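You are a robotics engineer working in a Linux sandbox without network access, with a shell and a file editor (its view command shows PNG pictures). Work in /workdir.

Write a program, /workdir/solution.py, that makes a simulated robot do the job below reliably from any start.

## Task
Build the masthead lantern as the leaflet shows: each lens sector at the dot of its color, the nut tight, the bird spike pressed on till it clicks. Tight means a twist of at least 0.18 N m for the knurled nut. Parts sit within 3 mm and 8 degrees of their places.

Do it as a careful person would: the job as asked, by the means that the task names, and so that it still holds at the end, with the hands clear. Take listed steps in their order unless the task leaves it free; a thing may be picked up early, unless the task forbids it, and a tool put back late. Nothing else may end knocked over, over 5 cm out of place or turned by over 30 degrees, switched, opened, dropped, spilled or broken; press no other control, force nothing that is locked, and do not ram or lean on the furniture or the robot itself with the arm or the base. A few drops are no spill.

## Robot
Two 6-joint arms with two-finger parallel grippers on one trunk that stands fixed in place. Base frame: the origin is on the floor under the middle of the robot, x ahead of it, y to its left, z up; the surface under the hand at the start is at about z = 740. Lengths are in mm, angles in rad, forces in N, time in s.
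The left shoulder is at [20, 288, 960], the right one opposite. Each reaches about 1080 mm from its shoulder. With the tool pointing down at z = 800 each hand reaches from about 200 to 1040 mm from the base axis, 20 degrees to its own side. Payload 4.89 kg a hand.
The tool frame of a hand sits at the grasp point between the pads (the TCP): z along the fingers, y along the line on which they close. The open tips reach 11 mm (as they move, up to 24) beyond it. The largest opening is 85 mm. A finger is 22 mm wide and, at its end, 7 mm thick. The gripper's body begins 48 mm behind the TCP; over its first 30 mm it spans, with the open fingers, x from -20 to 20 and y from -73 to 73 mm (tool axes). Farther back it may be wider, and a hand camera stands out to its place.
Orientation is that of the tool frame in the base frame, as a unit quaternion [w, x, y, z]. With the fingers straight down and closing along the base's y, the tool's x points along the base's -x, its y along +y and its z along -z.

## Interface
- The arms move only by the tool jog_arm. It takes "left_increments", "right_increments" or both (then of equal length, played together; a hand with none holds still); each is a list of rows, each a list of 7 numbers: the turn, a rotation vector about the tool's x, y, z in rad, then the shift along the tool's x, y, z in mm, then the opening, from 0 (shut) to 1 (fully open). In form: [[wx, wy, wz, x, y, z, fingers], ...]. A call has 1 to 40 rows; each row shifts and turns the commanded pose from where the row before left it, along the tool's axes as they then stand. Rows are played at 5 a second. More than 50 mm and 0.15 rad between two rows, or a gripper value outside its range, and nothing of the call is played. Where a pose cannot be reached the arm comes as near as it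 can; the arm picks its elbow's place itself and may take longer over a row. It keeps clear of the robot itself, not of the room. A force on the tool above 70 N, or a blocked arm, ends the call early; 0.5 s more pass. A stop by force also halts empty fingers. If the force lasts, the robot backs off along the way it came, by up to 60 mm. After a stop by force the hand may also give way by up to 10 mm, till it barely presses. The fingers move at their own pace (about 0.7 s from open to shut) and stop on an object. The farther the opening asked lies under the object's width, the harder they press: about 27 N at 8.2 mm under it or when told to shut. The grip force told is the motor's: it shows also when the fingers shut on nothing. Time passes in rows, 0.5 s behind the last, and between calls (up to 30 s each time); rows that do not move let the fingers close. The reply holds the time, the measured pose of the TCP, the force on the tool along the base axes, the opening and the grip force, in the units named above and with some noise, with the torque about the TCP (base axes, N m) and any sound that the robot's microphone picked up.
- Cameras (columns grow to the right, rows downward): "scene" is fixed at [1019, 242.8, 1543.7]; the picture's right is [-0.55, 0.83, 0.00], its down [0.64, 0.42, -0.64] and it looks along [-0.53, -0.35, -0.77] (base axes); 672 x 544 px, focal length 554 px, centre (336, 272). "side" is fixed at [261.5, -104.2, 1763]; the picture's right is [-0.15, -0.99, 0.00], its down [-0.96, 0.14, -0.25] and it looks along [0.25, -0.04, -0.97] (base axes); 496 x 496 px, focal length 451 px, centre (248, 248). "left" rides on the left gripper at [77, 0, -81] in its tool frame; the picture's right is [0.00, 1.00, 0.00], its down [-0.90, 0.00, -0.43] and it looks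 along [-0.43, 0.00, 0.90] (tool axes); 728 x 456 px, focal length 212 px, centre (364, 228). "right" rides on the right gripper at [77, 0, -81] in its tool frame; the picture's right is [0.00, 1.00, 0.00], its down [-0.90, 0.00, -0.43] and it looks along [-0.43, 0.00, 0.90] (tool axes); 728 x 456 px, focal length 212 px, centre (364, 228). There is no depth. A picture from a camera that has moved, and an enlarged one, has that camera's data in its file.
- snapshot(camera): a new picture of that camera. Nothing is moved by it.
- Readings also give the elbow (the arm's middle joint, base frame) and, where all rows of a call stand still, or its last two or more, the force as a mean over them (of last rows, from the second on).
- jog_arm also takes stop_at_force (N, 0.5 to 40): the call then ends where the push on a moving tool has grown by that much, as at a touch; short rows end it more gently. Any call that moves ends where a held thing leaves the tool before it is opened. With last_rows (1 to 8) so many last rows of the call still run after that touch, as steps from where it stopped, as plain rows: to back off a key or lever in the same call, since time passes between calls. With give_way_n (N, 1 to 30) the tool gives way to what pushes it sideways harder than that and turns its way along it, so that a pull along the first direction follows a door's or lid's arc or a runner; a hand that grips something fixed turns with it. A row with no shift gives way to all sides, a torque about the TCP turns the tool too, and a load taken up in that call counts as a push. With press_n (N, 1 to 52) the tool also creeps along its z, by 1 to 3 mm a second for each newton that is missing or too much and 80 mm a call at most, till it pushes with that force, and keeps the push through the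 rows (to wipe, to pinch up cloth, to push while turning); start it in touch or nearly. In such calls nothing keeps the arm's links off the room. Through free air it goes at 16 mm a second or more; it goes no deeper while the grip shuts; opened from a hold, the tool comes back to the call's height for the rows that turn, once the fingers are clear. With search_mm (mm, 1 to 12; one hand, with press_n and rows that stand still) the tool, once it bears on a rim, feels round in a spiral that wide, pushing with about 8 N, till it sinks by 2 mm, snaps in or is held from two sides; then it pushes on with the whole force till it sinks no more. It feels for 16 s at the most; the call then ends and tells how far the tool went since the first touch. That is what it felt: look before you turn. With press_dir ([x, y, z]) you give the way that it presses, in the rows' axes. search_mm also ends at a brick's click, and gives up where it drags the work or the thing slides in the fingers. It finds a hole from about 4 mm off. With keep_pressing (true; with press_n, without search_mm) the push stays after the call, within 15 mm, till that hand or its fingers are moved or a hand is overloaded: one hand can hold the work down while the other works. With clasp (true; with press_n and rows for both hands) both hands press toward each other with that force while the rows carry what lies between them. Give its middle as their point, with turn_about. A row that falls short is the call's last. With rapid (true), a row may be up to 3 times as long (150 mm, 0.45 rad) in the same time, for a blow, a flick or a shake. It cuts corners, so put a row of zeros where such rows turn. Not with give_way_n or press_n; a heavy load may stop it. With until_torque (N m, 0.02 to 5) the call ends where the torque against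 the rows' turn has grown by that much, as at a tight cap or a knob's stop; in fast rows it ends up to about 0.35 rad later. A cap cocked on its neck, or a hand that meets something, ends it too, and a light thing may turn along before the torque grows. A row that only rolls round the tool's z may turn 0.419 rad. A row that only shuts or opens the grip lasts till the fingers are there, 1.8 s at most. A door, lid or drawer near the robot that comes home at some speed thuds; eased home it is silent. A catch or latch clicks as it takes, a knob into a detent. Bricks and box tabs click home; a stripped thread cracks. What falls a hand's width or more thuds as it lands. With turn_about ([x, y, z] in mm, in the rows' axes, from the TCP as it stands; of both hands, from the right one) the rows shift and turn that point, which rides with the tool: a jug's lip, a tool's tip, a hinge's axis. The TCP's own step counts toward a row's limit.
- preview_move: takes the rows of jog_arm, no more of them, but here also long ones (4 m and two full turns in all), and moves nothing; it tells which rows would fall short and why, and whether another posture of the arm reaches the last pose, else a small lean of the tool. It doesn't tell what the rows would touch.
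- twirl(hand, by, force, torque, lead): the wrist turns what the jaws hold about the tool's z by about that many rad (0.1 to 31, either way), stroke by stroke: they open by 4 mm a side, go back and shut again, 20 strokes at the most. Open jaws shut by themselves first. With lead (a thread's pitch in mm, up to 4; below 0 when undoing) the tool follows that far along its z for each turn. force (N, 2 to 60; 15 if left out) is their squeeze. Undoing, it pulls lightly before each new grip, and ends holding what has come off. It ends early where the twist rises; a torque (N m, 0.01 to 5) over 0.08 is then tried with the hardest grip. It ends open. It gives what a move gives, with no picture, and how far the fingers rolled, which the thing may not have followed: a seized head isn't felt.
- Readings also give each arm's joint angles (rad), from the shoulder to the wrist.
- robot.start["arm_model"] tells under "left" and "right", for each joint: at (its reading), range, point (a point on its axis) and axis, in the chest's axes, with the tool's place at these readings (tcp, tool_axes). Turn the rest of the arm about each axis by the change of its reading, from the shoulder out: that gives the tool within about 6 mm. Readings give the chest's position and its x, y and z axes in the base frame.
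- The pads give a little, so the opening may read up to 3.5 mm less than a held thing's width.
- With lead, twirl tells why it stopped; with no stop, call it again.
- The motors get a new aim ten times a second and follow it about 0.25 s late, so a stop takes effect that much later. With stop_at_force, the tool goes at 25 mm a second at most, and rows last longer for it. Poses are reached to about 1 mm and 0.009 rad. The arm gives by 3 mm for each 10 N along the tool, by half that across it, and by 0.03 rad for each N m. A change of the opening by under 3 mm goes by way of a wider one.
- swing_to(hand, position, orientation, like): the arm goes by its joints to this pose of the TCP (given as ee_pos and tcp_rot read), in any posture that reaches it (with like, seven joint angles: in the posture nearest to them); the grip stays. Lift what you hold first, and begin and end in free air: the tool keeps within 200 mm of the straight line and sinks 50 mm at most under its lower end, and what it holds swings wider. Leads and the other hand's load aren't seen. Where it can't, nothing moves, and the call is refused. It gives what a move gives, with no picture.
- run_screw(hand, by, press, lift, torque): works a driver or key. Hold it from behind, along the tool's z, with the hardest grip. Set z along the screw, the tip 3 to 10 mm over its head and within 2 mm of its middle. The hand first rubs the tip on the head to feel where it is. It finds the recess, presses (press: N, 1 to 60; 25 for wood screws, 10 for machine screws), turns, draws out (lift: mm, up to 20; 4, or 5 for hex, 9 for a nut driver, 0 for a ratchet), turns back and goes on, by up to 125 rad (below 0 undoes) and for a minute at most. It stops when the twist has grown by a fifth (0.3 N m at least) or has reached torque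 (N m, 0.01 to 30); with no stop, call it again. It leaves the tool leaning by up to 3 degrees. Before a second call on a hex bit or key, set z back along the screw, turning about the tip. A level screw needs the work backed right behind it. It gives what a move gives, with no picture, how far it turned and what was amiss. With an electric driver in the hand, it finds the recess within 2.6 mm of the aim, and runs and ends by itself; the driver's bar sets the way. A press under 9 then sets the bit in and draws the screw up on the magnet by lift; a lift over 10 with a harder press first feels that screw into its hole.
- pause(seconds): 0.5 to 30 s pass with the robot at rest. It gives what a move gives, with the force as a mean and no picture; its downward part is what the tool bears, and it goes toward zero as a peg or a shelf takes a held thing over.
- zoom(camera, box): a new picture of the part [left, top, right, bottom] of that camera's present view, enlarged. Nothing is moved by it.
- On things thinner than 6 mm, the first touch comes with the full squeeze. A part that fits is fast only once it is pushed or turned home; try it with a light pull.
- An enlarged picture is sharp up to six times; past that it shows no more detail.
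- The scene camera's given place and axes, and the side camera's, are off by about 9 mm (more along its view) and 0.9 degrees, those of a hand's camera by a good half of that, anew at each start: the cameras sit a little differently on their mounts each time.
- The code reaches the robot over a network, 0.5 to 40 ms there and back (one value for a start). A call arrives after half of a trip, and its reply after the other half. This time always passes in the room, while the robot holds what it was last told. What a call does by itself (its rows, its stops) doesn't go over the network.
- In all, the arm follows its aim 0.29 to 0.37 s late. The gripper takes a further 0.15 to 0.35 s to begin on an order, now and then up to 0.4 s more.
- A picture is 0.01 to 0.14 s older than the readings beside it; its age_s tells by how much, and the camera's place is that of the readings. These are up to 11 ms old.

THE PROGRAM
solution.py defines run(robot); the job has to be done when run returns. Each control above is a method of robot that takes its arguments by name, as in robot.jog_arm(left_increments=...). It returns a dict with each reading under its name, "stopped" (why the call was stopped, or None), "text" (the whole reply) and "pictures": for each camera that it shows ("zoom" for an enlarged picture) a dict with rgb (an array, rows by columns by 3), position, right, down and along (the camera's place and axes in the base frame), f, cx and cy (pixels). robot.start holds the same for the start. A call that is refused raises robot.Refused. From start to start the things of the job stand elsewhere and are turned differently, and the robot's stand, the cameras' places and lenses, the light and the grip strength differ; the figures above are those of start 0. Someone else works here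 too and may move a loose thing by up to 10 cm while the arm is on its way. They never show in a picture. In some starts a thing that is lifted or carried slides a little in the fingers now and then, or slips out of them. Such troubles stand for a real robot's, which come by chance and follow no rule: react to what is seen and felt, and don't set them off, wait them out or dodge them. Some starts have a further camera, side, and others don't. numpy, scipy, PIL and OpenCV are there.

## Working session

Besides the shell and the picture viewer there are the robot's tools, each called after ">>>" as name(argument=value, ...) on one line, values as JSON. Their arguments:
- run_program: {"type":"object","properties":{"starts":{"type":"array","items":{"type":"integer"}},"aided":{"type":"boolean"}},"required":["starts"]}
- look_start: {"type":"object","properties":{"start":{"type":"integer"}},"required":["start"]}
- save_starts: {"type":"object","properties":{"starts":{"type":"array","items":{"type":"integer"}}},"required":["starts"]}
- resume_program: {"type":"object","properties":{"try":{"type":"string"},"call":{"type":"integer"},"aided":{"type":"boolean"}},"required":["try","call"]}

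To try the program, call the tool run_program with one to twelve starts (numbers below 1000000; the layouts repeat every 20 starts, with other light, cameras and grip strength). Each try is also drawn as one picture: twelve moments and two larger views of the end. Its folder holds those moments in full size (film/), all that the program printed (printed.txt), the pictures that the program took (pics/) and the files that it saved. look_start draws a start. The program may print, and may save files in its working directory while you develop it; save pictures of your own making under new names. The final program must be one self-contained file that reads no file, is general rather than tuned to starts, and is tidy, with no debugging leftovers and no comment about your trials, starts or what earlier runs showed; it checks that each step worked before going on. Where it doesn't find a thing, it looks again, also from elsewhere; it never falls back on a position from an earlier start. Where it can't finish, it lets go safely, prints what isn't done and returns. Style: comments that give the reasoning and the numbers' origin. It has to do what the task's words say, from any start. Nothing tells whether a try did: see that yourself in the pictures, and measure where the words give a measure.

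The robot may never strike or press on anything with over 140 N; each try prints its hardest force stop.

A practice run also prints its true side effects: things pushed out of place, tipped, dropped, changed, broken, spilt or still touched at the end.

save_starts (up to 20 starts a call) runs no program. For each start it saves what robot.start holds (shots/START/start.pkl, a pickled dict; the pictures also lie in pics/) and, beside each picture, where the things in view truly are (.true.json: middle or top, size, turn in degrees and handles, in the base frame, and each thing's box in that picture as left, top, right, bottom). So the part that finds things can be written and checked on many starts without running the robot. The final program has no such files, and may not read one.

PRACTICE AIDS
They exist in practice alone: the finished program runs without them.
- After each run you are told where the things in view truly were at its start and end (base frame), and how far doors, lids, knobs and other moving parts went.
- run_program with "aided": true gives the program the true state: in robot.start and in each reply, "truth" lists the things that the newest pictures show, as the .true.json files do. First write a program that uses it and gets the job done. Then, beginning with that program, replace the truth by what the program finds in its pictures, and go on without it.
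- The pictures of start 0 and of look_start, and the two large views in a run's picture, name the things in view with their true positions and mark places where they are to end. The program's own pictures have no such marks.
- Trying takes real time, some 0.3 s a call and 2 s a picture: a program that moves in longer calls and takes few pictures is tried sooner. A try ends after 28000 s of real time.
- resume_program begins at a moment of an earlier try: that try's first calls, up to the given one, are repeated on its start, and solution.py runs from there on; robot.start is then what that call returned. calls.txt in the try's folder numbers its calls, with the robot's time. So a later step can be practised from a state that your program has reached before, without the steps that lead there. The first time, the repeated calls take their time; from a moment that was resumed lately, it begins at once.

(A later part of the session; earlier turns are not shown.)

```bash
cd /workdir/dev; cat vision.py
```

```text
from motion import *

def circle(radius, z, centre=(0.0, 0.0), half=np.pi):
    count = max(20, int(2 * half * radius / 1.5))
    angle = (np.arange(count) + 0.5) / count * 2 * half - half
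    cos, sin = np.cos(angle), np.sin(angle)
    return np.c_[centre[0] + radius * cos, centre[1] + radius * sin, z + 0 * cos, -sin, cos, 0 * cos]

def line(a, b):
    length = norm(np.subtract(b, a))
    points = np.linspace(a, b, int(length / 1.5) + 4)[1:-1]
    return np.c_[points, np.tile(np.subtract(b, a) / length, (len(points), 1))]

class Shape:
    """A body of revolution, or a slice of one, given by its section as (radius, height) corners."""

    def __init__(self, section, half=np.pi, marks=(), rims=None):
        section = np.array(section, float)
        self.radius, self.height = section.max(0)
        self.half = half
        self.sides = list(zip(section, np.roll(section, -1, 0))) if rims is None else []
        self.solid = np.zeros((int(self.height * 5) + 3, int(self.radius * 5) + 3), np.uint8)
        cv2.fillPoly(self.solid, [np.round(section * 5 + [0, 1]).astype(np.int32)], 1)
        self.solid = cv2.erode(self.solid, np.ones((3, 3), np.uint8))
        self.rims = [(r, z) for r, z in (section if rims is None else rims) if r > 0]
        edges = [circle(r, z, half=half) for r, z in self.rims]
        self.middle = np.array([0.0, 0.0, self.height / 2])
        if half < np.pi:
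            self.middle[0] = (self.radius + section[:, 0].min() * np.cos(half)) / 2
            edges += [line(heading(end) * a[0] + UP * a[1], heading(end) * b[0] + UP * b[1])
                      for a, b in self.sides for end in (-half, half)]
        self.edges = np.vstack(edges + list(marks))
        self.hull = np.array([r * heading(angle) + z * UP for r, z in section for angle in np.linspace(-half, half, 41)])
        rows, columns = np.nonzero(self.solid)
        some = np.linspace(0, len(rows) - 1, 60).astype(int)
        angle = (np.arange(60) * 0.618 % 1 * 2 - 1) * half
        self.body = np.c_[columns[some] * np.cos(angle), columns[some] * np.sin(angle), rows[some] - 1] / 5

    def contains(self, points):
        x, y, z = np.moveaxis(points, -1, 0)
        row = np.clip(np.round(z * 5 + 1), 0, self.solid.shape[0] - 1).astype(int)
        column = np.clip(np.round(np.hypot(x, y) * 5), 0, self.solid.shape[1] - 1).astype(int)
        return (self.solid[row, column] > 0) & (np.abs(np.arctan2(y, x)) < self.half - 0.01 * (self.half < np.pi))

    def outline(self, eye):
        """Points and directions of the edges that can be seen from `eye` (the shape's own frame)."""
        edges = [self.edges]
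        for a, b in self.sides:
            run, rise = b - a
            if rise > 2:
                cosine = (a[0] + run / rise * (eye[2] - a[1])) / (np.hypot(*eye[:2]) + 1e-9)
                for angle in np.arccos(cosine) * np.array([-1, 1]) if abs(cosine) < 1 else ():
                    angle = wrap(angle + np.arctan2(eye[1], eye[0]))
                    if abs(angle) <= self.half:
                        edges.append(line(heading(angle) * a[0] + UP * a[1], heading(angle) * b[0] + UP * b[1]))
        edges = np.vstack(edges)
        return edges[~self.contains(sight_lines(edges, eye, np.geomspace(1, 70, 36))).any(1)]

def sight_lines(edges, eye, lengths):
    rays = eye - edges[:, :3]
    return edges[:, None, :3] + (rays / norm(rays, axis=1, keepdims=True))[:, None] * lengths[:, None]

class Stack:
    """Several (shape, pose) that move as one and hide each other."""
    middle = np.zeros(3)

    def __init__(self, pieces):
        self.pieces = pieces

    def outline(self, eye):
        parts = []
        for shape, pose in self.pieces:
            edges = shape.outline(pose.into(eye))
            edges = np.c_[pose.out(edges[:, :3]), edges[:, 3:] @ pose.axes.T]
            for other, place in self.pieces:
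                if other is not shape or place is not pose:
                    edges = edges[~other.contains(place.into(sight_lines(edges, eye, np.arange(1, 120, 2.5)))).any(1)]
            parts.append(edges)
        return np.vstack(parts)

def sample(image, pixels):
    flat = pixels.reshape(-1, pixels.shape[-2], 2).astype(np.float32)
    values = np.concatenate([cv2.remap(image, flat[i:i + 30000], None, cv2.INTER_LINEAR)
                             for i in range(0, len(flat), 30000)])
    return values.reshape(pixels.shape[:-1] + image.shape[2:])

def doubled(vectors):
    """A direction and its opposite are the same edge, so they are compared at twice their angle."""
    x, y = np.moveaxis(vectors, -1, 0)
    return np.stack([x * x - y * y, 2 * x * y], -1) / (x * x + y * y + 1e-12)[..., None]

TINT = np.float32([[-1, 0, 1], [-0.5, 1, -0.5]]) + np.float32([[0.26], [-0.055]]) / 3

def log_colour(rgb):
    return np.log(rgb.astype(np.float32) + 12)

class View:
    """A picture with its camera and its edges."""

    def __init__(self, picture, mount, table_tint):
        self.nominal = camera_pose(picture)
        self.remount(mount)
        self.fingers = picture["fingers"]
        self.focal, self.centre = picture["f"], np.array([picture["cx"], picture["cy"]]) - 0.5
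        self.colour = cv2.GaussianBlur(log_colour(picture["rgb"]), (0, 0), 1.0)
        self.tint = self.colour @ TINT.T - table_tint
        dx, dy = (cv2.Sobel(self.colour, cv2.CV_32F, *order, scale=1 / 8) for order in ((1, 0), (0, 1)))
        strongest = np.argmax(dx ** 2 + dy ** 2, axis=2)[..., None]
        dx, dy = (np.take_along_axis(d, strongest, 2)[..., 0] for d in (dx, dy))
        slope = np.hypot(dx, dy)
        floor = max(2.5 * np.median(slope), 0.006)
        rows, columns = np.nonzero(cv2.Canny((dx * 1e4).astype(np.int16), (dy * 1e4).astype(np.int16),
                                             floor * 1e4, floor * 2e4, L2gradient=True))
        across = np.c_[dx[rows, columns], dy[rows, columns]] / slope[rows, columns, None]
        pixels = np.c_[columns, rows]
        before, at, after = sample(slope, pixels[:, None] + across[:, None] * [[-1], [0], [1]]).T
        shift = np.clip((after - before) / (2 * (2 * at - before - after) + 1e-9), -0.6, 0.6)
        self.points, self.along = pixels + across * shift[:, None], across[:, ::-1] * [1, -1]
        self.slants = doubled(self.along)
        self.field = np.zeros(slope.shape + (2,), np.float32)
        self.field[rows, columns] = self.slants
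        self.cache = {}
        self.middle = np.array(slope.shape[::-1]) / 2

    def remount(self, mount):
        self.camera = self.nominal @ Pose(mount[:3], spin(mount[3:]))

    def project(self, points):
        seen = self.camera.into(points)
        return self.centre + self.focal * seen[..., :2] / np.maximum(seen[..., 2:], 1)

    def hit(self, pixels, z):
        rays = (pixels - self.centre) / self.focal @ self.camera.axes.T[:2] + self.camera.axes[:, 2]
        return self.camera.pos + rays * (z - self.camera.pos[2]) / np.minimum(rays[..., 2:], -0.01)

    def shows(self, pixels, border=2):
        return ((pixels > border) & (pixels < np.array(self.field.shape[1::-1]) - 1 - border)).all(-1)

    def scale(self, point):
        return self.focal / self.camera.into(point)[2]

    def trace(self, shape, pose):
        edges = shape.outline(pose.into(self.camera.pos))
        points = pose.out(edges[:, :3])
        pixels = self.project(points)
        along = self.project(points + 0.1 * edges[:, 3:] @ pose.axes.T) - pixels
        length = norm(along, axis=1)
        keep = length > 0.025 * self.scale(pose.pos)
        return points[keep], pixels[keep], along[keep] / length[keep, None]

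    def nearest(self, pixels, along, reach):
        """For each outline point, the nearest edge that runs the same way within some 20 degrees."""
        if reach not in self.cache:
            self.cache[reach] = cKDTree(np.c_[self.points, self.slants * reach * 1.4])
        distance, index = self.cache[reach].query(np.c_[pixels, doubled(along) * reach * 1.4],
                                                  distance_upper_bound=reach)
        found = np.isfinite(distance)
        return found, self.points[index[found]]

def fit(view, shape, pose, freedom, reaches=(5, 3, 2, 1.5)):
    """Pull the outline onto the picture's edges. The rows of `freedom` are the likely errors (shift, turn)."""
    gone = np.zeros(len(freedom))
    for reach in reaches:
        points, pixels, along = view.trace(shape, pose)
        middle = pose.out(shape.middle)
        normal = along[:, ::-1] * [1, -1]
        moves = freedom[:, None, :3] + np.cross(freedom[:, None, 3:], points - middle)
        slopes = ((view.project(points + 0.01 * moves) - pixels) * normal).sum(-1).T * 100
        step = np.zeros(len(freedom))
        for _ in range(4):
            found, edge = view.nearest(pixels + normal * (slopes @ step)[:, None], along, reach)
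            gap, slope = ((edge - pixels[found]) * normal[found]).sum(1), slopes[found]
            weight = 0.3 / (1 + ((gap - slope @ step) / (0.4 * reach)) ** 2)
            step = np.linalg.solve((slope.T * weight) @ slope + np.eye(len(step)), (slope.T * weight) @ gap - gone)
        gone += step
        twist = step @ freedom
        pose = pose.turned(twist[3:], middle).shifted(twist[:3])
    return pose, support(view, shape, pose)

def support(view, shape, pose):
    """The share of the outline that lies on edges."""
    _, pixels, along = view.trace(shape, pose)
    return view.nearest(pixels, along, 1.5)[0].mean()

def sweep(view, shape, pose, shifts, blur):
    """How well the outline lies on edges after each of the shifts; `blur` in mm."""
    points, _, along = view.trace(shape, pose)
    some = np.linspace(0, len(points) - 1, 80).astype(int)
    sigma = max(1.0, blur * view.scale(pose.pos))
    if ("field", round(sigma)) not in view.cache:
        view.cache["field", round(sigma)] = cv2.GaussianBlur(view.field, (0, 0), round(sigma)) * round(sigma) * 2.5
    values = sample(view.cache["field", round(sigma)], view.project(points[some] + shifts[:, None]))
    return np.minimum((values * doubled(along[some])).sum(-1), 1).mean(1)

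def best_of(view, shape, poses, reach, step):
    """The pose and level shift, out of all those given, whose outline lies best on edges."""
    shifts = grid(reach, step)
    scores = np.array([sweep(view, shape, pose, shifts, 0.7 * step) for pose in poses])
    which, where = np.unravel_index(np.argmax(scores), scores.shape)
    return poses[which].shifted(shifts[where]), scores[which, where]

def freedom(x=0, y=0, z=0, tilt=0, yaw=0):
    return np.diag([x, y, z, tilt, tilt, yaw]).astype(float)

DOTS = dict(red=deg(56.25), green=deg(-56.25), white=np.pi)
def mirrored(half, height):
    """A section whose upper half is the mirror image of the lower one, given from outside to inside."""
    outer, inner = half
    return (outer + [(r, height - z) for r, z in outer[::-1]]
            + [(r, height - z) for r, z in inner] + inner[::-1])

LENS = [(25.2, 0), (26, 1.2)], [(23.6, 0), (22.5, 1.5)]
SHAPES = dict(
    base=Shape([(0, 0), (46, 0), (46, 6), (30, 6), (30, 22), (26, 22), (26, 59), (0, 59)], rims=[(45.6, 5.5)],
               marks=[circle(5, 6.4, 38 * heading(a)) for a in DOTS.values()]),
    driver=Shape(mirrored(([(14, 0), (15, 1.3)], [(4.5, 0), (3.3, 1.2)]), 22), marks=[circle(r, z) for r in (7, 9) for z in (0, 22)]),
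    core=Shape(mirrored(([(9.5, 0), (10, 0.7)], [(4.5, 0), (3.3, 1.2)]), 22)),
    deck=Shape(mirrored(([(20.1, 0), (22, 1.9), (22, 5), (28.4, 5), (29, 5.7)], [(4.5, 0), (3.4, 1.3)]), 19)),
    anchor=Shape(mirrored(LENS, 33)),
    hood=Shape([(20.1, 0), (22, 1.9), (22, 5), (28.4, 5), (29, 5.7), (29, 12), (27, 14), (3.4, 14), (3.4, 1.3), (4.5, 0)]),
    nut=Shape(mirrored(([(12.3, 0), (13, 1)], [(3.5, 0)]), 11)),
    spike=Shape([(9, 0), (9, 14.3), (7.5, 15.8), (3.2, 15.8), (1.1, 52), (0, 52), (0, 0)]),
    red=Shape(mirrored(LENS, 44), deg(52.7)),
    white=Shape(mirrored(LENS, 44), deg(64)))
SHAPES["green"] = SHAPES["red"]
ONE_WAY_UP = "hood", "spike"
DOT = Shape([(0, 0), (1, 0), (1, 1), (0, 1)], rims=[(5, 0)])
ROD = Shape([(0, 0), (3, 0), (3, 124), (0, 124)])
SHAPES["spike"].middle = 8 * UP
SHAPES["base"].body = circle(41, 6)[:, :3]

TINTS = dict(base=(-0.9, -0.12, -0.06, 0.15), hood=(-0.7, -0.12, -0.06, 0.12), driver=(0.3, 2, -0.2, 0.2),
             core=(-0.9, -0.08, -0.1, 0.25), spike=(-0.4, -0.08, -0.06, 0.06), white=(-0.3, -0.04, -0.08, 0.05),
             anchor=(-0.2, 0.03, -0.06, 0.05), deck=(-0.35, 0.45, -0.1, 0.05),
             nut=(-2.5, -0.6, 0.12, 0.6), red=(-3, -0.35, -1.5, -0.15), green=(-0.4, 1, 0.12, 2))
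DOT_SHAPE = Shape([(0, 0), (30, 0), (30, 22), (26, 22), (26, 59), (0, 59)], rims=[],
                  marks=[circle(5, 6.4, 38 * heading(a)) for a in DOTS.values()])

def tinted(tint, kind):
    low, high, least, most = TINTS[kind]
    return (tint[..., 0] > low) & (tint[..., 0] < high) & (tint[..., 1] > least) & (tint[..., 1] < most)

def bare(tint):
    return (np.abs(tint) < [0.1, 0.05]).all(-1)

def peaks(image, spacing, least):
    """Row and column of each local maximum, the highest first."""
    found = np.argwhere((image == cv2.dilate(image, np.ones((spacing, spacing)))) & (image > least))
    return found[np.argsort(-image[tuple(found.T)])]

def patches(view, kind, table_z, known):
    """Pixels in the middle of patches of this kind's tint and size that stand out from the table around them (it
    is bluer in the shade) and belong neither to the fingers nor to the `known` things, given as clouds of points."""
    scale = view.scale(view.hit(view.middle, table_z))
    if "foreground" not in view.cache:
        small = cv2.resize(view.tint, None, fx=0.2 / scale, fy=0.2 / scale, interpolation=cv2.INTER_AREA)
        table = bare(small).astype(np.float32)
        share = cv2.GaussianBlur(table, (0, 0), 6)
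        around = cv2.GaussianBlur(small * table[..., None], (0, 0), 6) / (share[..., None] + 0.02)
        around, share = (cv2.resize(a, view.tint.shape[1::-1]) for a in (around, share))
        differs = norm(cv2.GaussianBlur(view.tint, (0, 0), 0.6 * scale) - around, axis=2)
        view.cache["foreground"] = (differs > 0.045) & (share > 0.2)
    mask = (view.cache["foreground"] & tinted(view.tint, kind)).astype(np.float32)
    for cloud in view.fingers + known:
        cloud = cloud[view.camera.into(cloud)[:, 2] > 20]
        if len(cloud):
            corners = cv2.convexHull(view.project(cloud).astype(np.int32))
            cv2.polylines(cv2.fillConvexPoly(mask, corners, 0), [corners], True, 0, int(5 * scale))
    small = cv2.resize(mask, None, fx=0.5 / scale, fy=0.5 / scale, interpolation=cv2.INTER_AREA)
    blur = 0.3 * SHAPES[kind].radius
    fill = cv2.GaussianBlur(small, (0, 0), blur) - cv2.GaussianBlur(small, (0, 0), 3 * blur)
    return (peaks(fill, 7, 0.08)[:, ::-1] + 0.5) * 2 * scale

def ring_centres(view, shape, pose, table_z):
    """Hough vote: every edge points at the two places where the axis would be if it were one of the shape's rims."""
    cell, cells = 1.5, 600
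    corner = view.hit(view.middle, table_z)[:2] - cell * cells / 2
    votes = np.zeros(cells * cells)
    for radius, z in shape.rims:
        z = table_z + pose.out(UP * z)[2]
        points = view.hit(view.points, z)[:, :2]
        along = view.hit(view.points + view.along, z)[:, :2] - points
        length = norm(along, axis=1)
        for side in (-radius, radius):
            index = np.round((points + along[:, ::-1] * [side, -side] / length[:, None] - corner) / cell).astype(int)
            inside = ((index >= 0) & (index < cells)).all(1)
            votes += np.bincount(index[inside] @ [cells, 1], length[inside], cells * cells)
    votes = cv2.GaussianBlur(votes.reshape(cells, cells), (0, 0), 1.2)
    found = peaks(votes, 9, 0)
    return np.c_[corner + cell * found, np.full(len(found), table_z)]

def surrounded(view, spot, radius):
    """Parts stand on bare table; the parts printed on the leaflet have paper around them."""
    pixels = view.project(spot + circle(radius + 12, 0)[:, :3])
    shown = view.shows(pixels)
    return (bare(sample(view.tint, pixels)) & shown).sum() > 0.4 * max(shown.sum(), len(shown) / 2)

def resting(kind, fallen):
    """The ways a part can lie on a table, its middle over the origin, each with the turns worth trying."""
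    shape = SHAPES[kind]
    around = deg(np.arange(0, 360, 10))
    ways = [(0, 0, around if shape.half < np.pi else [0])]
    if fallen and shape.half < np.pi:
        ways += [(-np.pi / 2, 0, around[:18])] + [(np.pi / 2, roll, around[:18]) for roll in (0, -0.2, 0.2)]
    elif fallen:
        ways += [(np.pi, 0, [0])] * (kind == "hood") + [(np.pi / 2, 0, around)]
    for pitch, roll, turns in ways:
        axes = spin([0, pitch, 0]) @ spin(UP * roll)
        middle = axes @ shape.middle * bool(pitch)
        pose = Pose([-middle[0], -middle[1], -(shape.hull @ axes[2]).min()], axes)
        yield [pose.turned(UP * turn, 0 * UP) for turn in turns]

def settle_on_table(view, kind, pose):
    """The pose refined, and its support (0 if the colour is wrong)."""
    shape = SHAPES[kind]
    turns = shape.half < np.pi or abs(pose.axes[2, 2]) < 0.9
    middle = pose.out(shape.middle)
    pose, _ = best_of(view, shape, [pose.turned(UP * turn, middle) for turn in deg(np.arange(-8, 9, 2) if turns else [0])], 2, 0.5)
    free = freedom(2, 2, yaw=0.1 * turns)
    if shape.half < np.pi and pose.axes[2, 0] < -0.5:
        free[3] = 0.1 * np.r_[pose.axes @ np.cross(UP, shape.middle), pose.axes[:, 2]]
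    pose, share = fit(view, shape, pose, free)
    pixels = view.project(pose.out(shape.body))
    pixels = pixels[view.shows(pixels)]
    return pose, share * (len(pixels) > 30 and tinted(np.median(sample(view.tint, pixels), axis=0), kind))

def prop_up(view, kind, pose, table_z):
    """The best (support, pose) for a part that is roughly so, but propped up by something."""
    shape, found = SHAPES[kind], []
    middle = pose.out(shape.middle)
    for tip in [0 * UP] + [deg(size) * heading(a) for size in (12, 28) for a in deg(range(0, 360, 45))]:
        guess = pose.turned(tip, middle)
        ray = view.camera.pos - middle
        guess = guess.shifted(ray / ray[2] * (table_z + 1 - guess.out(shape.hull)[:, 2].min()))
        found.append(best_of(view, shape, [guess], 6, 1)[::-1])
    fits = [fit(view, shape, guess, freedom(2, 2, 2, 0.1, 0.1), (8, 5, 3, 2, 1.5))[::-1]
            for _, guess in sorted(found, key=lambda item: -item[0])[:4]]
    return max(fits, key=lambda item: item[0])

def turn_to_dots(view, pose, reach):
    """Turn the base till its dots lie on red, green and white patches; also tells about how many do."""
    yaws = pose.yaw + np.arange(-reach, reach, deg(1))
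    angles = yaws[:, None] + list(DOTS.values())
    points = pose.pos + 6.4 * UP + 38 * np.stack([np.cos(angles), np.sin(angles), 0 * angles], -1)
    pixels = view.project(points[:, :, None] + grid(3.5, 1.75))
    tint = sample(view.tint, pixels)
    flange = np.percentile(sample(view.colour, view.project(pose.out(SHAPES["base"].body))).mean(-1), 35)
    white = (sample(view.colour, pixels[:, 2]).mean(-1) > flange + 0.6) & (np.abs(tint[:, 2, :, 1]) < 0.12)
    seen = np.stack([tinted(tint[:, 0], "red"), tinted(tint[:, 1], "green"), white], 1) & view.shows(pixels)
    score = seen.mean(2) @ [1, 1, 0.8]
    best = np.flatnonzero(score > score.max() - 0.05)
    return Pose(pose.pos, spin(UP * yaws[best[len(best) // 2]])), score.max()

def locate_dots(view, base):
    """Each dot that shows clearly: the view, the dot's place on the base and its pixel."""
    for angle in DOTS.values():
        place = 38 * heading(angle) + 6.3 * UP
        pose, share = fit(view, DOT, Pose(base.out(place)), freedom(2, 2), (5, 3, 2))
        if share > 0.7:
            yield view, place, view.project(pose.pos)

def adjust(seen):
    """From (view, base as it appears there): the camera's mounting error, the base's true pose, and the misfit in mm."""
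    def unpack(unknowns):
        for view, _ in seen:
            view.remount(unknowns[:6])
        return Pose(unknowns[6:9], spin(UP * unknowns[9]))

    def misfit(unknowns):
        base = unpack(unknowns)
        errors = [(view.project(base.out(place)) - pixel) / view.scale(base.out(place)) for view, place, pixel in dots]
        return [*np.ravel(errors) / 0.1, *unknowns[:3] / 4, *unknowns[3:6] / 0.01]

    unknowns = [0] * 6 + [*seen[0][1].pos, seen[0][1].yaw]
    for _ in range(2):
        dots = [dot for view, base in seen for dot in locate_dots(view, base)]
        if len(dots) < 12:
            return None, None, np.inf
        best = least_squares(misfit, unknowns, x_scale=[1] * 3 + [0.01] * 3 + [1] * 3 + [0.01], loss="soft_l1")
        unknowns, base = best.x, unpack(best.x)
        seen = [(view, base) for view, _ in seen]
    return unknowns[:6], base, 0.1 * np.percentile(np.abs(best.fun[:-6]), 85)

def candidates(view, kind, poses, table_z, allowed, known=()):
    """Spots worth a closer look, each with the poses to try there and how far off it may be."""
    shape = SHAPES[kind]
    if abs(poses[0].axes[2, 2]) < 0.9:
        middle = poses[0].out(shape.middle)[2]
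        for pixel in patches(view, kind, table_z, list(known)):
            spot = view.hit(pixel, table_z + middle) - UP * middle
            if allowed(spot) and surrounded(view, spot, shape.radius):
                yield spot, poses, 6 + 0.45 * shape.radius
        return
    bodies = np.array([pose.out(shape.body) for pose in poses])
    for spot in ring_centres(view, shape, poses[0], table_z)[:100]:
        share = tinted(sample(view.tint, view.project(spot + bodies)), kind).mean(1)
        likely = [poses[i] for i in np.argsort(-share)[:8] if share[i] > 0.35]
        if likely and allowed(likely[0].out(shape.middle) + spot) and surrounded(view, spot, shape.radius):
            yield spot, likely, 3

def detect(view, kind, table_z, fallen=False, allowed=lambda spot: True, known=()):
    """Every (support, pose) at which a part of this kind may be resting on the table, the best first."""
    shape, found = SHAPES[kind], []
    for way in resting(kind, fallen):
        for spot, poses, reach in islice(candidates(view, kind, way, table_z, allowed, known), 5):
            pose, score = best_of(view, shape, [pose.shifted(spot) for pose in poses], reach, 1.5)
            if score > 0.15:
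                pose, share = settle_on_table(view, kind, pose)
                if share > 0.3:
                    found.append((share - 0.1 * (pose.axes[2, 2] < -0.9), pose))
    return sorted(found, key=lambda item: -item[0])


def detect_base(view, table_z, allowed=lambda spot: True):
    """The best (support, pose) of the base, or None. The camera may sit a centimetre off along its view, so
    several distances are tried."""
    shape, found = SHAPES["base"], []
    for z in table_z + np.array([0, -6, 6, -12, 12]):
        for spot, _, _ in islice(candidates(view, "base", [Pose(0 * UP)], z, allowed), 2):
            pose, _ = fit(view, shape, Pose(spot), freedom(2, 2, 2))
            pose, dots = turn_to_dots(view, pose, np.pi)
            if dots > 0.7:
                pose, share = fit(view, shape, pose, freedom(2, 2, 2, yaw=0.05), (8, 5, 3, 2, 1.5))
                found.append((share * min(1, turn_to_dots(view, pose, deg(4))[1] / 1.5), pose))
    best = max(found, key=lambda hit: hit[0], default=(0, None))
    return best if best[0] > 0.3 else None
```

```bash
cd /workdir/dev; sed -n 1,440p job.py
```

```text
from vision import *

# ---------------------------------------------------------------------------------------------------------------------
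# The table and what is on it
# ---------------------------------------------------------------------------------------------------------------------

# The leaflet's steps: name, kind, and the height of the part's underside over the table in the finished lantern.
STEPS = [("driver module", "driver", 10), ("lower lamp core", "core", 32), ("red sector", "red", 16),
         ("green sector", "green", 16), ("white sector", "white", 16), ("middle deck", "deck", 55),
         ("upper lamp core", "core", 74), ("anchor light lens", "anchor", 69), ("hood", "hood", 97),
         ("knurled nut", "nut", 111), ("bird spike", "spike", 125)]
# Heights of the base's centre rod and of the three posts between the sectors.
ROD_TOP, POST_TOP = 134, 59
# How high up a part the fingertips end. As low as can be, for a safe hold, but the tips must clear what the part is
# set upon. A sector is held by its two edges, so the tips come down on the posts just as its foot is at the groove.
TIP_HEIGHT = dict(driver=10, core=10, deck=2.5, anchor=16, hood=2.5, nut=2, spike=3, red=36, green=36, white=36)
# Turn and lean (degrees) of the hand, and where the base then lies in the tool frame: near and far, left and right,
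# so that a shift of the camera can be told from a turn.
CALIBRATION_POSES = [(0, 0, (0, 0, 400)), (0, 0, (0, 100, 190)), (90, -25, (0, 0, 190)), (90, 20, (0, 0, 190)),
                     (90, 0, (100, 0, 82)), (0, 0, (0, 0, 170)), (-90, 0, (100, 0, 82)), (-90, 20, (0, 0, 190)),
                     (-90, -25, (0, 0, 190)), (-90, 0, (0, 0, 400)), (0, 0, (0, -100, 190))]


@dataclass(eq=False)
class Part:
    name: str
    kind: str
    seat: float
    pose: Pose = None           # None while it is lost
    near: np.ndarray = None     # where to look for it first when it is lost
    seated: bool = False
    tries: int = 0

    def __post_init__(self):
        self.shape = SHAPES[self.kind]
        self.sector = self.kind in DOTS
        self.edge = 24.5 * np.cos(self.shape.half) * self.sector    # x of the line between a sector's two edges
        self.place = Pose(UP * self.seat, spin(UP * DOTS.get(self.kind, 0)))

    @property
    def middle(self):
        return self.pose.out(self.shape.middle)

    def width(self, hold):
        """Between the pads, when the part has the pose `hold` in the tool frame."""
        return np.ptp(self.shape.hull @ hold.axes[1])

    def tilt(self, pose):
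        """From upright. A sector lying on its edges counts as upside down: it too takes two moves to stand up."""
        rise = pose.axes[2, 2] if self.kind in ONE_WAY_UP else abs(pose.axes[2, 2])
        if self.sector and rise < 0.5 and pose.axes[2, 0] > 0.5:
            return np.pi
        return np.arccos(np.clip(rise, -1, 1))


class Bench:
    """What is on the table, as the hand cameras see it, and how to move the hands clear of it."""

    def __init__(self, robot):
        self.arms = [Arm(robot, "left"), Arm(robot, "right")]
        self.arm = self.arms[1]                 # the one at work; the other is parked
        self.parts = [Part(*step) for step in STEPS]
        self.table_z, self.base = 740.0, None   # the height given for the table, till it is measured
        self.leaflet, self.free_spots, self.not_table = np.zeros((0, 4)), np.zeros((0, 3)), np.zeros((0, 3))
        self.held = self.hold = None            # the part in the fingers, and its pose in the tool frame

    def in_turn(self):
        return sorted(self.arms, key=lambda arm: arm is not self.arm)

    def loose_things(self, but=None):
        """Upright cylinders (x, y, radius, top) around the leaflet and the parts on the table."""
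        found = [self.leaflet]
        for part in self.parts:
            if part.pose and not part.seated and part is not but and part is not self.held:
                hull = part.pose.out(part.shape.hull)
                found.append([(*part.middle[:2], apart(hull, part.middle).max(), hull[:, 2].max())])
        return np.vstack(found)

    def obstacles(self, but=None, shy=0):
        """The same with flange, body and rod of the lantern as far as it is built, made wider by `shy`. The rod
        counts as 15 mm in radius, or it could pass between the points of the hand's hull."""
        top = max([POST_TOP] + [part.seat + part.shape.height for part in self.parts if part.seated])
        steps = (46, 6), (32, min(top, 111)), (15, max(top, ROD_TOP))
        return np.vstack([self.loose_things(but)] + [(*self.base.pos[:2], radius + shy, self.table_z + height)
                                                     for radius, height in steps if self.base])

    @staticmethod
    def gaps(points, obstacles):
        """How far each point is beside each obstacle, and how far above it."""
        near = obstacles[apart(obstacles, points[0]) < 400]
        return apart(points[:, None], near) - near[:, 2], points[:, 2:] - near[:, 3]

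    def room(self, arm, tool, opening, obstacles):
        """The least distance from the hand to anything on the table, up to 15 mm; -inf if it meets the table."""
        points = arm.hull(tool, opening)
        if points[:, 2].min() < self.table_z + 0.4:
            return -np.inf
        return np.maximum(*self.gaps(points, obstacles)).min(initial=15)

    def clear_of_things(self, tool):
        """The pose within reach, and raised till the hand is in free air."""
        tool = self.arm.within_reach(tool)
        while self.room(self.arm, tool, self.arm.opening, self.obstacles(shy=10)) < 15:
            tool = self.arm.within_reach(tool.shifted(15 * UP))
        return tool

    def route(self, arm, goal):
        """Corners of a way that is only as high as the things under it ask, so that a part that slips doesn't fall
        far. 62 mm clears any part however it lies; the lantern is shunned by 40 mm in case it has been moved."""
        way = [arm.aim] + [arm.within_reach(pose) for pose in arm.between(arm.aim, goal, 30)[:-1]] + [goal]
        obstacles, heights = self.obstacles(shy=40), []
        for tool in way:
            points = arm.hull(tool, arm.opening)
            if self.held:
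                points = np.vstack([points, (tool @ self.hold).out(self.held.shape.hull[::5])])
            beside, above = self.gaps(points, obstacles)
            heights.append(tool.pos[2] + max(self.table_z + 62 - points[:, 2].min(),
                                             12 - above[beside < 25].min(initial=1e3)))
        heights[0], heights[-1] = max(heights[0], arm.aim.pos[2]), max(heights[-1], goal.pos[2])
        index = np.arange(len(way))     # the arm cuts corners, so it climbs a step early and by ramps
        heights = (heights - 25 * np.maximum(abs(index - index[:, None]) - 1, 0)).max(1)
        return [tool.shifted(UP * (z - tool.pos[2])) for tool, z in zip(way, heights)] + [goal]

    def travel(self, goal, arm=None):
        arm = arm or self.arm
        for _ in range(2):
            arrived = arm.move(*self.route(arm, goal), step=45)
            self.check_grip()
            if arrived:
                return
            if arm.overloaded:
                break
        raise Blocked(f"the {arm.side} arm cannot get to {goal.pos.round()}")

    def check_grip(self):
        """The pads give up to 3.5 mm, so 6 mm less than the part's width means that it has gone."""
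        if self.held and self.arm.width < self.held.width(self.hold) - 6:
            raise Dropped

    def park(self, arm):
        spot = Pose([660, 520 * arm.sign, self.table_z + 530], tool_axes(0))    # well above the other arm's work
        if norm(arm.tool.pos - spot.pos) > 10:
            self.travel(spot, arm)

    def use(self, arm):
        self.park(self.arms[arm is self.arms[0]])
        self.arm = arm

    def view(self, point, reach):
        return View(self.arm.picture(point, reach), self.arm.mount, self.arm.table_tint)

    def look_from_above(self, point, height):
        self.travel(self.arm.within_reach(Pose([point[0] + 20, point[1], self.table_z + height], tool_axes(0))))
        return self.arm.picture(np.array([*point[:2], self.table_z]), 170)

    def survey(self, shift=0):
        """Overlapping pictures of all the table within reach, each arm on its own side, from over the leaflet's top.
        Most of what they show is table, which tells each camera's colour cast."""
        views = []
        for arm in self.in_turn():
            self.use(arm)
            tiles = [(x, 150) for x in (290, 510, 730)] + [(x, 430) for x in (730, 510, 290)]
            pictures = [self.look_from_above((x + shift, (y + shift) * arm.sign), 370) for x, y in tiles]
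            tints = np.vstack([log_colour(picture["rgb"][::6, ::6]).reshape(-1, 3) @ TINT.T for picture in pictures])
            arm.table_tint = np.median(tints, axis=0)
            arm.table_tint = np.median(tints[bare(tints - arm.table_tint)], axis=0)
            views += [(arm, View(picture, arm.mount, arm.table_tint)) for picture in pictures]
        return views

    def map_table(self, views):
        """On a 10 mm grid: large patches that no view shows as table are the floor or the leaflet. The leaflet
        stands beyond the parts, leans back by 30 degrees (1.7 mm up for each mm) and is 200 deep and 265 high."""
        cells = np.stack(np.meshgrid(np.arange(150, 1000, 10), np.arange(-700, 701, 10), indexing="ij"), -1)
        cells = np.dstack([cells, np.full(cells.shape[:2], self.table_z)])
        covered = np.ones(cells.shape[:2], np.uint8)
        for view in views:
            pixels = view.project(cells)
            covered &= ~(view.shows(pixels) & bare(sample(view.tint, pixels)))
        for part in self.parts:
            if part.pose:
                covered &= apart(cells, part.middle) > part.shape.radius + 12
        covered = cv2.morphologyEx(cv2.medianBlur(covered, 3), cv2.MORPH_OPEN, np.ones((3, 3)))
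        _, labels, stats, _ = cv2.connectedComponentsWithStats(covered)
        covered &= stats[labels, cv2.CC_STAT_AREA] > 200
        ahead = covered * (cells[..., 0] > 500) * (np.abs(cells[..., 1]) < 550)
        behind = 10 * np.cumsum(ahead, axis=0)
        rim = ahead > cv2.erode(ahead, np.ones((3, 3)))
        some = (ahead > 0) & (behind < 200) & (rim | (behind % 20 == 10) & (cells[..., 1] % 20 == 0))
        self.leaflet = np.c_[cells[some][:, :2], np.where(rim, 8, 12)[some],
                             self.table_z + np.minimum(10 + 1.7 * behind[some], 265)]
        self.free_spots = cells[::3, ::3][cv2.dilate(covered, np.ones((15, 15)))[::3, ::3] == 0]
        self.not_table = cells[covered > 0]

    def identify(self, views):
        """Share the sightings of upright parts out among the steps, the clearest first. A white sector looks like
        a piece of the anchor lens, so it comes last."""
        sightings = [(share - (kind == "white"), kind, pose) for view in views for kind in {p.kind for p in self.parts}
                     for share, pose in detect(view, kind, self.table_z) if share > 0.42]
        for _, kind, pose in sorted(sightings, key=lambda sighting: -sighting[0]):
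            part = next((p for p in self.parts if p.kind == kind and p.pose is None), None)
            if part and self.vacant(pose.out(part.shape.middle), part):
                part.pose = pose

    def others(self, part):
        return [other for other in self.parts if other.pose and other is not part and not other.seated]

    def vacant(self, spot, part):
        """Whether the part's middle can be there: not on the lantern, another part, the leaflet or the floor."""
        return (apart(spot, self.base.pos) > 36
                and all(apart(spot, other.middle) > other.shape.radius * (1 - 0.5 * other.sector) + 3
                        for other in self.others(part))
                and (apart(self.not_table, spot) < 15).sum() < 6)

    def sightings(self, view, part, fallen=True):
        known = [other.pose.out(other.shape.hull) for other in self.others(part)]
        known += [self.base.out(SHAPES["base"].hull), self.leaflet[self.leaflet[:, 3] > self.table_z + 40][:, [0, 1, 3]]]
        return detect(view, part.kind, self.table_z, fallen, lambda spot: self.vacant(spot, part), known)

    def grounded(self, pose):
        return pose.shifted(UP * (self.table_z - pose.pos[2]))

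    def explore(self):
        """Find the base, calibrate both cameras on it, and then read the same pictures again for the parts."""
        for shift in (0, 70, -50):
            views = self.survey(shift)
            found = list(filter(None, (detect_base(view, self.table_z) for _, view in views)))
            if found:
                break
        else:
            raise Trouble("the lantern base is nowhere to be seen")
        self.base = self.grounded(max(found, key=lambda hit: hit[0])[1])
        self.map_table([view for _, view in views])
        for arm in self.in_turn():
            self.calibrate(arm)
        for arm, view in views:
            view.remount(arm.mount)
        self.identify([view for _, view in views])
        self.map_table([view for _, view in views])

    def calibrate(self, arm):
        """Find how the camera really sits on the hand from the base's three dots, seen from all round."""
        self.use(arm)
        for _ in range(3):
            seen = []
            for turn, lean, offset in CALIBRATION_POSES:
                axes = tool_axes(arm.facing(self.base.pos) + deg(turn), deg(lean))
                tool = self.clear_of_things(Pose(self.base.pos - axes @ offset, axes))
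                if not (arm.reaches(tool) and arm.can_visit([tool])):
                    continue
                self.travel(tool)
                view, before = self.view(self.base.pos, 80), self.base
                found = detect_base(view, self.table_z, lambda spot: apart(spot, before.pos) < 30)
                if found:
                    seen.append((view, found[1]))
                else:
                    self.search_base()
                    if apart(self.base.pos, before.pos) > 25:   # it was moved, so the views so far don't count
                        seen = []
            mount, base, misfit = adjust(seen) if seen else (None, None, np.inf)
            if misfit < 0.4:
                arm.mount, self.base, self.table_z = mount, base, base.pos[2]
                return
        raise Trouble(f"the {arm.side} camera cannot be calibrated")

    def wide_views(self, point):
        for shift in ((0, 0), (-110, 0), (0, 130), (110, 0), (0, -130)):
            with suppress(Blocked):
                yield View(self.look_from_above(point[:2] + shift, 290), self.arm.mount, self.arm.table_tint)

    def search_base(self):
        """A thing is moved by 100 mm at most."""
        for view in self.wide_views(self.base.pos):
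            found = detect_base(view, self.table_z, lambda spot: apart(spot, self.base.pos) < 200)
            if found:
                self.base = self.grounded(found[1])
                return
        raise Trouble("the lantern base is no longer to be seen")

    def recognise(self, part, middle, fallen=True):
        """The part's pose from a picture taken close to where its middle should be, or None."""
        view = self.view(middle, 55)
        found = self.sightings(view, part, fallen)[:3]
        if fallen and found and found[0][0] < 0.7:
            propped = [prop_up(view, part.kind, pose, self.table_z) for _, pose in found]
            found += [(share - 0.12, pose) for share, pose in propped]
        share, pose = max(found, key=lambda item: item[0], default=(0, None))
        return pose if share > 0.5 else None

    def look_closely(self, part, middle, yaw=None):
        """The same from straight above, with the TCP 90 mm over the part if there is room."""
        yaw = self.arm.facing(middle) if yaw is None else yaw
        with suppress(Blocked):
            self.travel(self.clear_of_things(Pose(middle + 90 * UP, tool_axes(yaw))))
            return self.recognise(part, middle)

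    def search_views(self, part):
        """(arm, view, the support that is worth a close look at once): around where the part last was, then all over
        the table. None in place of a view ends a round, and then fainter sightings get their turn."""
        if part.near is not None:
            yield from ((self.arm, view, 0.55) for view in self.wide_views(part.near))
            yield self.arm, None, 0.35
        for shift in (70, -50):
            yield from ((arm, view, 0.65) for arm, view in self.survey(shift))
            yield self.arm, None, 0.35

    def search(self, part):
        part.pose, pending, refuted = None, [], []
        for arm, view, enough in self.search_views(part):
            if view:
                pending += [(share, arm, pose.out(part.shape.middle)) for share, pose in self.sightings(view, part)]
                pending.sort(key=lambda sighting: -sighting[0])
            fresh = (sighting for sighting in pending if all(apart(sighting[2], spot) > 25 for spot in refuted))
            for share, arm, middle in islice(fresh, 3):
                if share > enough:
                    self.use(arm)
                    part.pose = self.look_closely(part, middle)
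                    if part.pose:
                        return
                    refuted.append(middle)
        raise Trouble(f"the {part.name} is nowhere to be seen")

    def track_base(self, perhaps=None):
        """Measure the base anew with what is built on it, and `perhaps` one more part. Returns the view, or None if
        the base isn't where it was."""
        view, fits = self.view(self.base.pos + 20 * UP, 85), []
        for extra in {None, perhaps}:
            stack = Stack([(SHAPES["base"], Pose(0 * UP)), (ROD, Pose(10 * UP))]
                          + [(p.shape, p.place) for p in self.parts if (p.seated or p is extra) and not p.sector])
            pose, _ = best_of(view, stack, [self.base], 8, 1)
            pose, _ = fit(view, stack, turn_to_dots(view, pose, deg(40))[0], freedom(2, 2, yaw=0.05))
            fits.append(fit(view, stack, pose, freedom(0.3, 0.3), (2, 1.5)))
        pose, share = max(fits, key=lambda found: found[1])
        pose, _ = fit(view, DOT_SHAPE, pose, freedom(0.7, 0.7, yaw=0.03), (3, 2, 1.5))
        if share < 0.35 or turn_to_dots(view, pose, deg(4))[1] < 0.3:
            return None
        self.base = pose
        return view

    def inspect_base(self, turn=None, perhaps=None):
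        """Look at the lantern from above with the empty hand, as it stands or at this turn from straight ahead."""
        for _ in range(3):
            yaw, lean = yaw_and_lean(self.arm.aim.axes)
            if turn is not None:
                yaw, lean = self.arm.facing(self.base.pos) + turn, 0
            self.arm.opening = 85
            self.travel(self.arm.within_reach(Pose(self.base.pos + 205 * UP, tool_axes(yaw, lean))))
            view = self.track_base(perhaps)
            if view:
                return view
            self.search_base()
        raise Trouble("the lantern base cannot be measured")


# ---------------------------------------------------------------------------------------------------------------------
# Picking up and putting down
# ---------------------------------------------------------------------------------------------------------------------

# What a grip is for: to carry the part into the lantern, to stand it up, or to shift it to a handier place.
MOUNT, RAISE, SHIFT = "mount", "raise", "shift"


class Handler(Bench):
    def __init__(self, robot):
        super().__init__(robot)
        self.failed_grips = []

    def around(self, part, point, yaw, lean, past=0):
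        """The hand with its fingertips `past` mm beyond this point of the part, but clear of the table."""
        axes = tool_axes(yaw, lean)
        tip = fingertip(part.width(Pose(0 * UP, axes.T @ part.pose.axes)))
        tool = Pose(part.pose.out(np.array(point)) - (tip - past) * axes[:, 2], axes)
        lowest = tool.pos[2] + tip * axes[2, 2] - 11 * abs(axes[2, 0])
        return tool.shifted(UP * max(0, self.table_z + 1 - lowest))

    def top_grips(self, arm, part):
        """(pose, handicap in mm of room) for an upright part. With a sector the hand leans clear of the rod."""
        ways = ([(part.pose.yaw + np.pi, deg(15), 0), (part.pose.yaw, deg(-15), 2)] if part.sector else
                [(arm.facing(part.pose.pos) + turn, 0, 2 * abs(turn)) for turn in deg(np.arange(-105, 106, 15))])
        for yaw, lean, handicap in ways:
            yield self.around(part, (part.edge, 0, TIP_HEIGHT[part.kind]), yaw, lean), handicap

    def side_grips(self, arm, part):
        """The same for a part in any position: across it or by its two ends. A lean of about 40 degrees is best,
        as the hand can then tip the part a quarter turn and stay off the table."""
        pose, ways = part.pose, []
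        axis, length = pose.axes[:, 2], 15 if part.kind == "spike" else part.shape.height   # the spike by its cap
        if abs(axis[2]) > 0.8:
            yaws = pose.yaw + deg(np.arange(0, 360, 180 if part.sector else 30))
        else:
            yaws = np.arctan2(axis[1], axis[0]) + np.array([0, np.pi])
            if part.kind != "spike":
                ways += product(yaws + np.pi / 2, [22 * part.sector], [0.5])
        if not (part.sector and part.tilt(pose) > 2):
            ways += product(yaws, [part.edge], (0.5, 0.25, 0.75))
        for (yaw, across, share), lean in product(ways, deg(np.arange(-60, 61, 15))):
            handicap = 3 * abs(abs(lean) - deg(40)) + 8 * abs(share - 0.5)
            yield self.around(part, (across, 0, share * length), yaw, lean, past=9), handicap

    def seats(self, arm, part, hold):
        """Where the part can be brought on the base: round parts may be turned any way."""
        seat = self.base @ part.place
        if part.sector:
            return [seat]
        ahead = arm.facing(seat.pos) - yaw_and_lean(hold.axes.T)[0]
        return [Pose(seat.pos, spin(UP * (ahead + turn))) for turn in deg([0, 30, -30, 60, -60, 90, -90])]

    def parking_places(self, arm, part, hold, tool, errand):
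        """Free places within both arms' reach. A part that is upside down is tipped past its side, so that it
        cannot fall back; one that is too flat to be set down with the hand aslant is let go a little higher."""
        obstacles = self.obstacles(but=part)
        free = (apart(self.free_spots[:, None], obstacles) - obstacles[:, 2]).min(1)
        score = np.minimum(free, 90) - 0.1 * apart(self.free_spots, np.array([500, 0, 0]))
        lean, tilt = yaw_and_lean(tool.axes)[1], part.tilt(tool @ hold)
        tips = deg([0] if errand == SHIFT else [90, -90] if tilt < 2.4 else [105, -105])
        for spot, turn, tip in product(self.free_spots[np.argsort(-score)[:6]], deg([0, 40, -40, 80, -80]), tips):
            axes = tool_axes(turn, lean + tip) @ hold.axes
            if abs(lean + tip) < deg(70) and (errand == SHIFT or part.tilt(Pose(spot, axes)) < max(0.5, tilt - 1)):
                place = Pose(spot - [*(axes @ part.shape.middle)[:2], (part.shape.hull @ axes[2]).min()], axes)
                higher = self.table_z + 1.5 - arm.hull(place @ hold.inverse(), part.width(hold))[:, 2].min()
                if higher < 8:
                    yield place.shifted(UP * max(higher, 0))

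    def destination(self, arm, part, hold, tool, errand):
        """The first place for the part, gripped like this, that the hand can get to; and how high to come in."""
        if errand == MOUNT:
            goals, lift, obstacles = self.seats(arm, part, hold), ROD_TOP + 14 - part.seat, self.leaflet
        else:
            goals, lift, obstacles = self.parking_places(arm, part, hold, tool, errand), 62, self.obstacles(but=part)
        for goal in goals:
            there = goal @ hold.inverse()
            if (arm.reaches(there) and arm.reaches(there.shifted(UP * lift))
                    and self.room(arm, there, part.width(hold) + 16, obstacles) > 3):
                return goal, lift
        return None, lift

    def ranked(self, part, grips):
        """(arm, pose, opening), the roomiest first. Hull and obstacles are drawn wide, so they may overlap by 3 mm.
        In a tight spot the fingers open less; a grip that has failed goes to the back."""
        options, obstacles = [], self.obstacles(but=part)
        for arm in self.arms:
```

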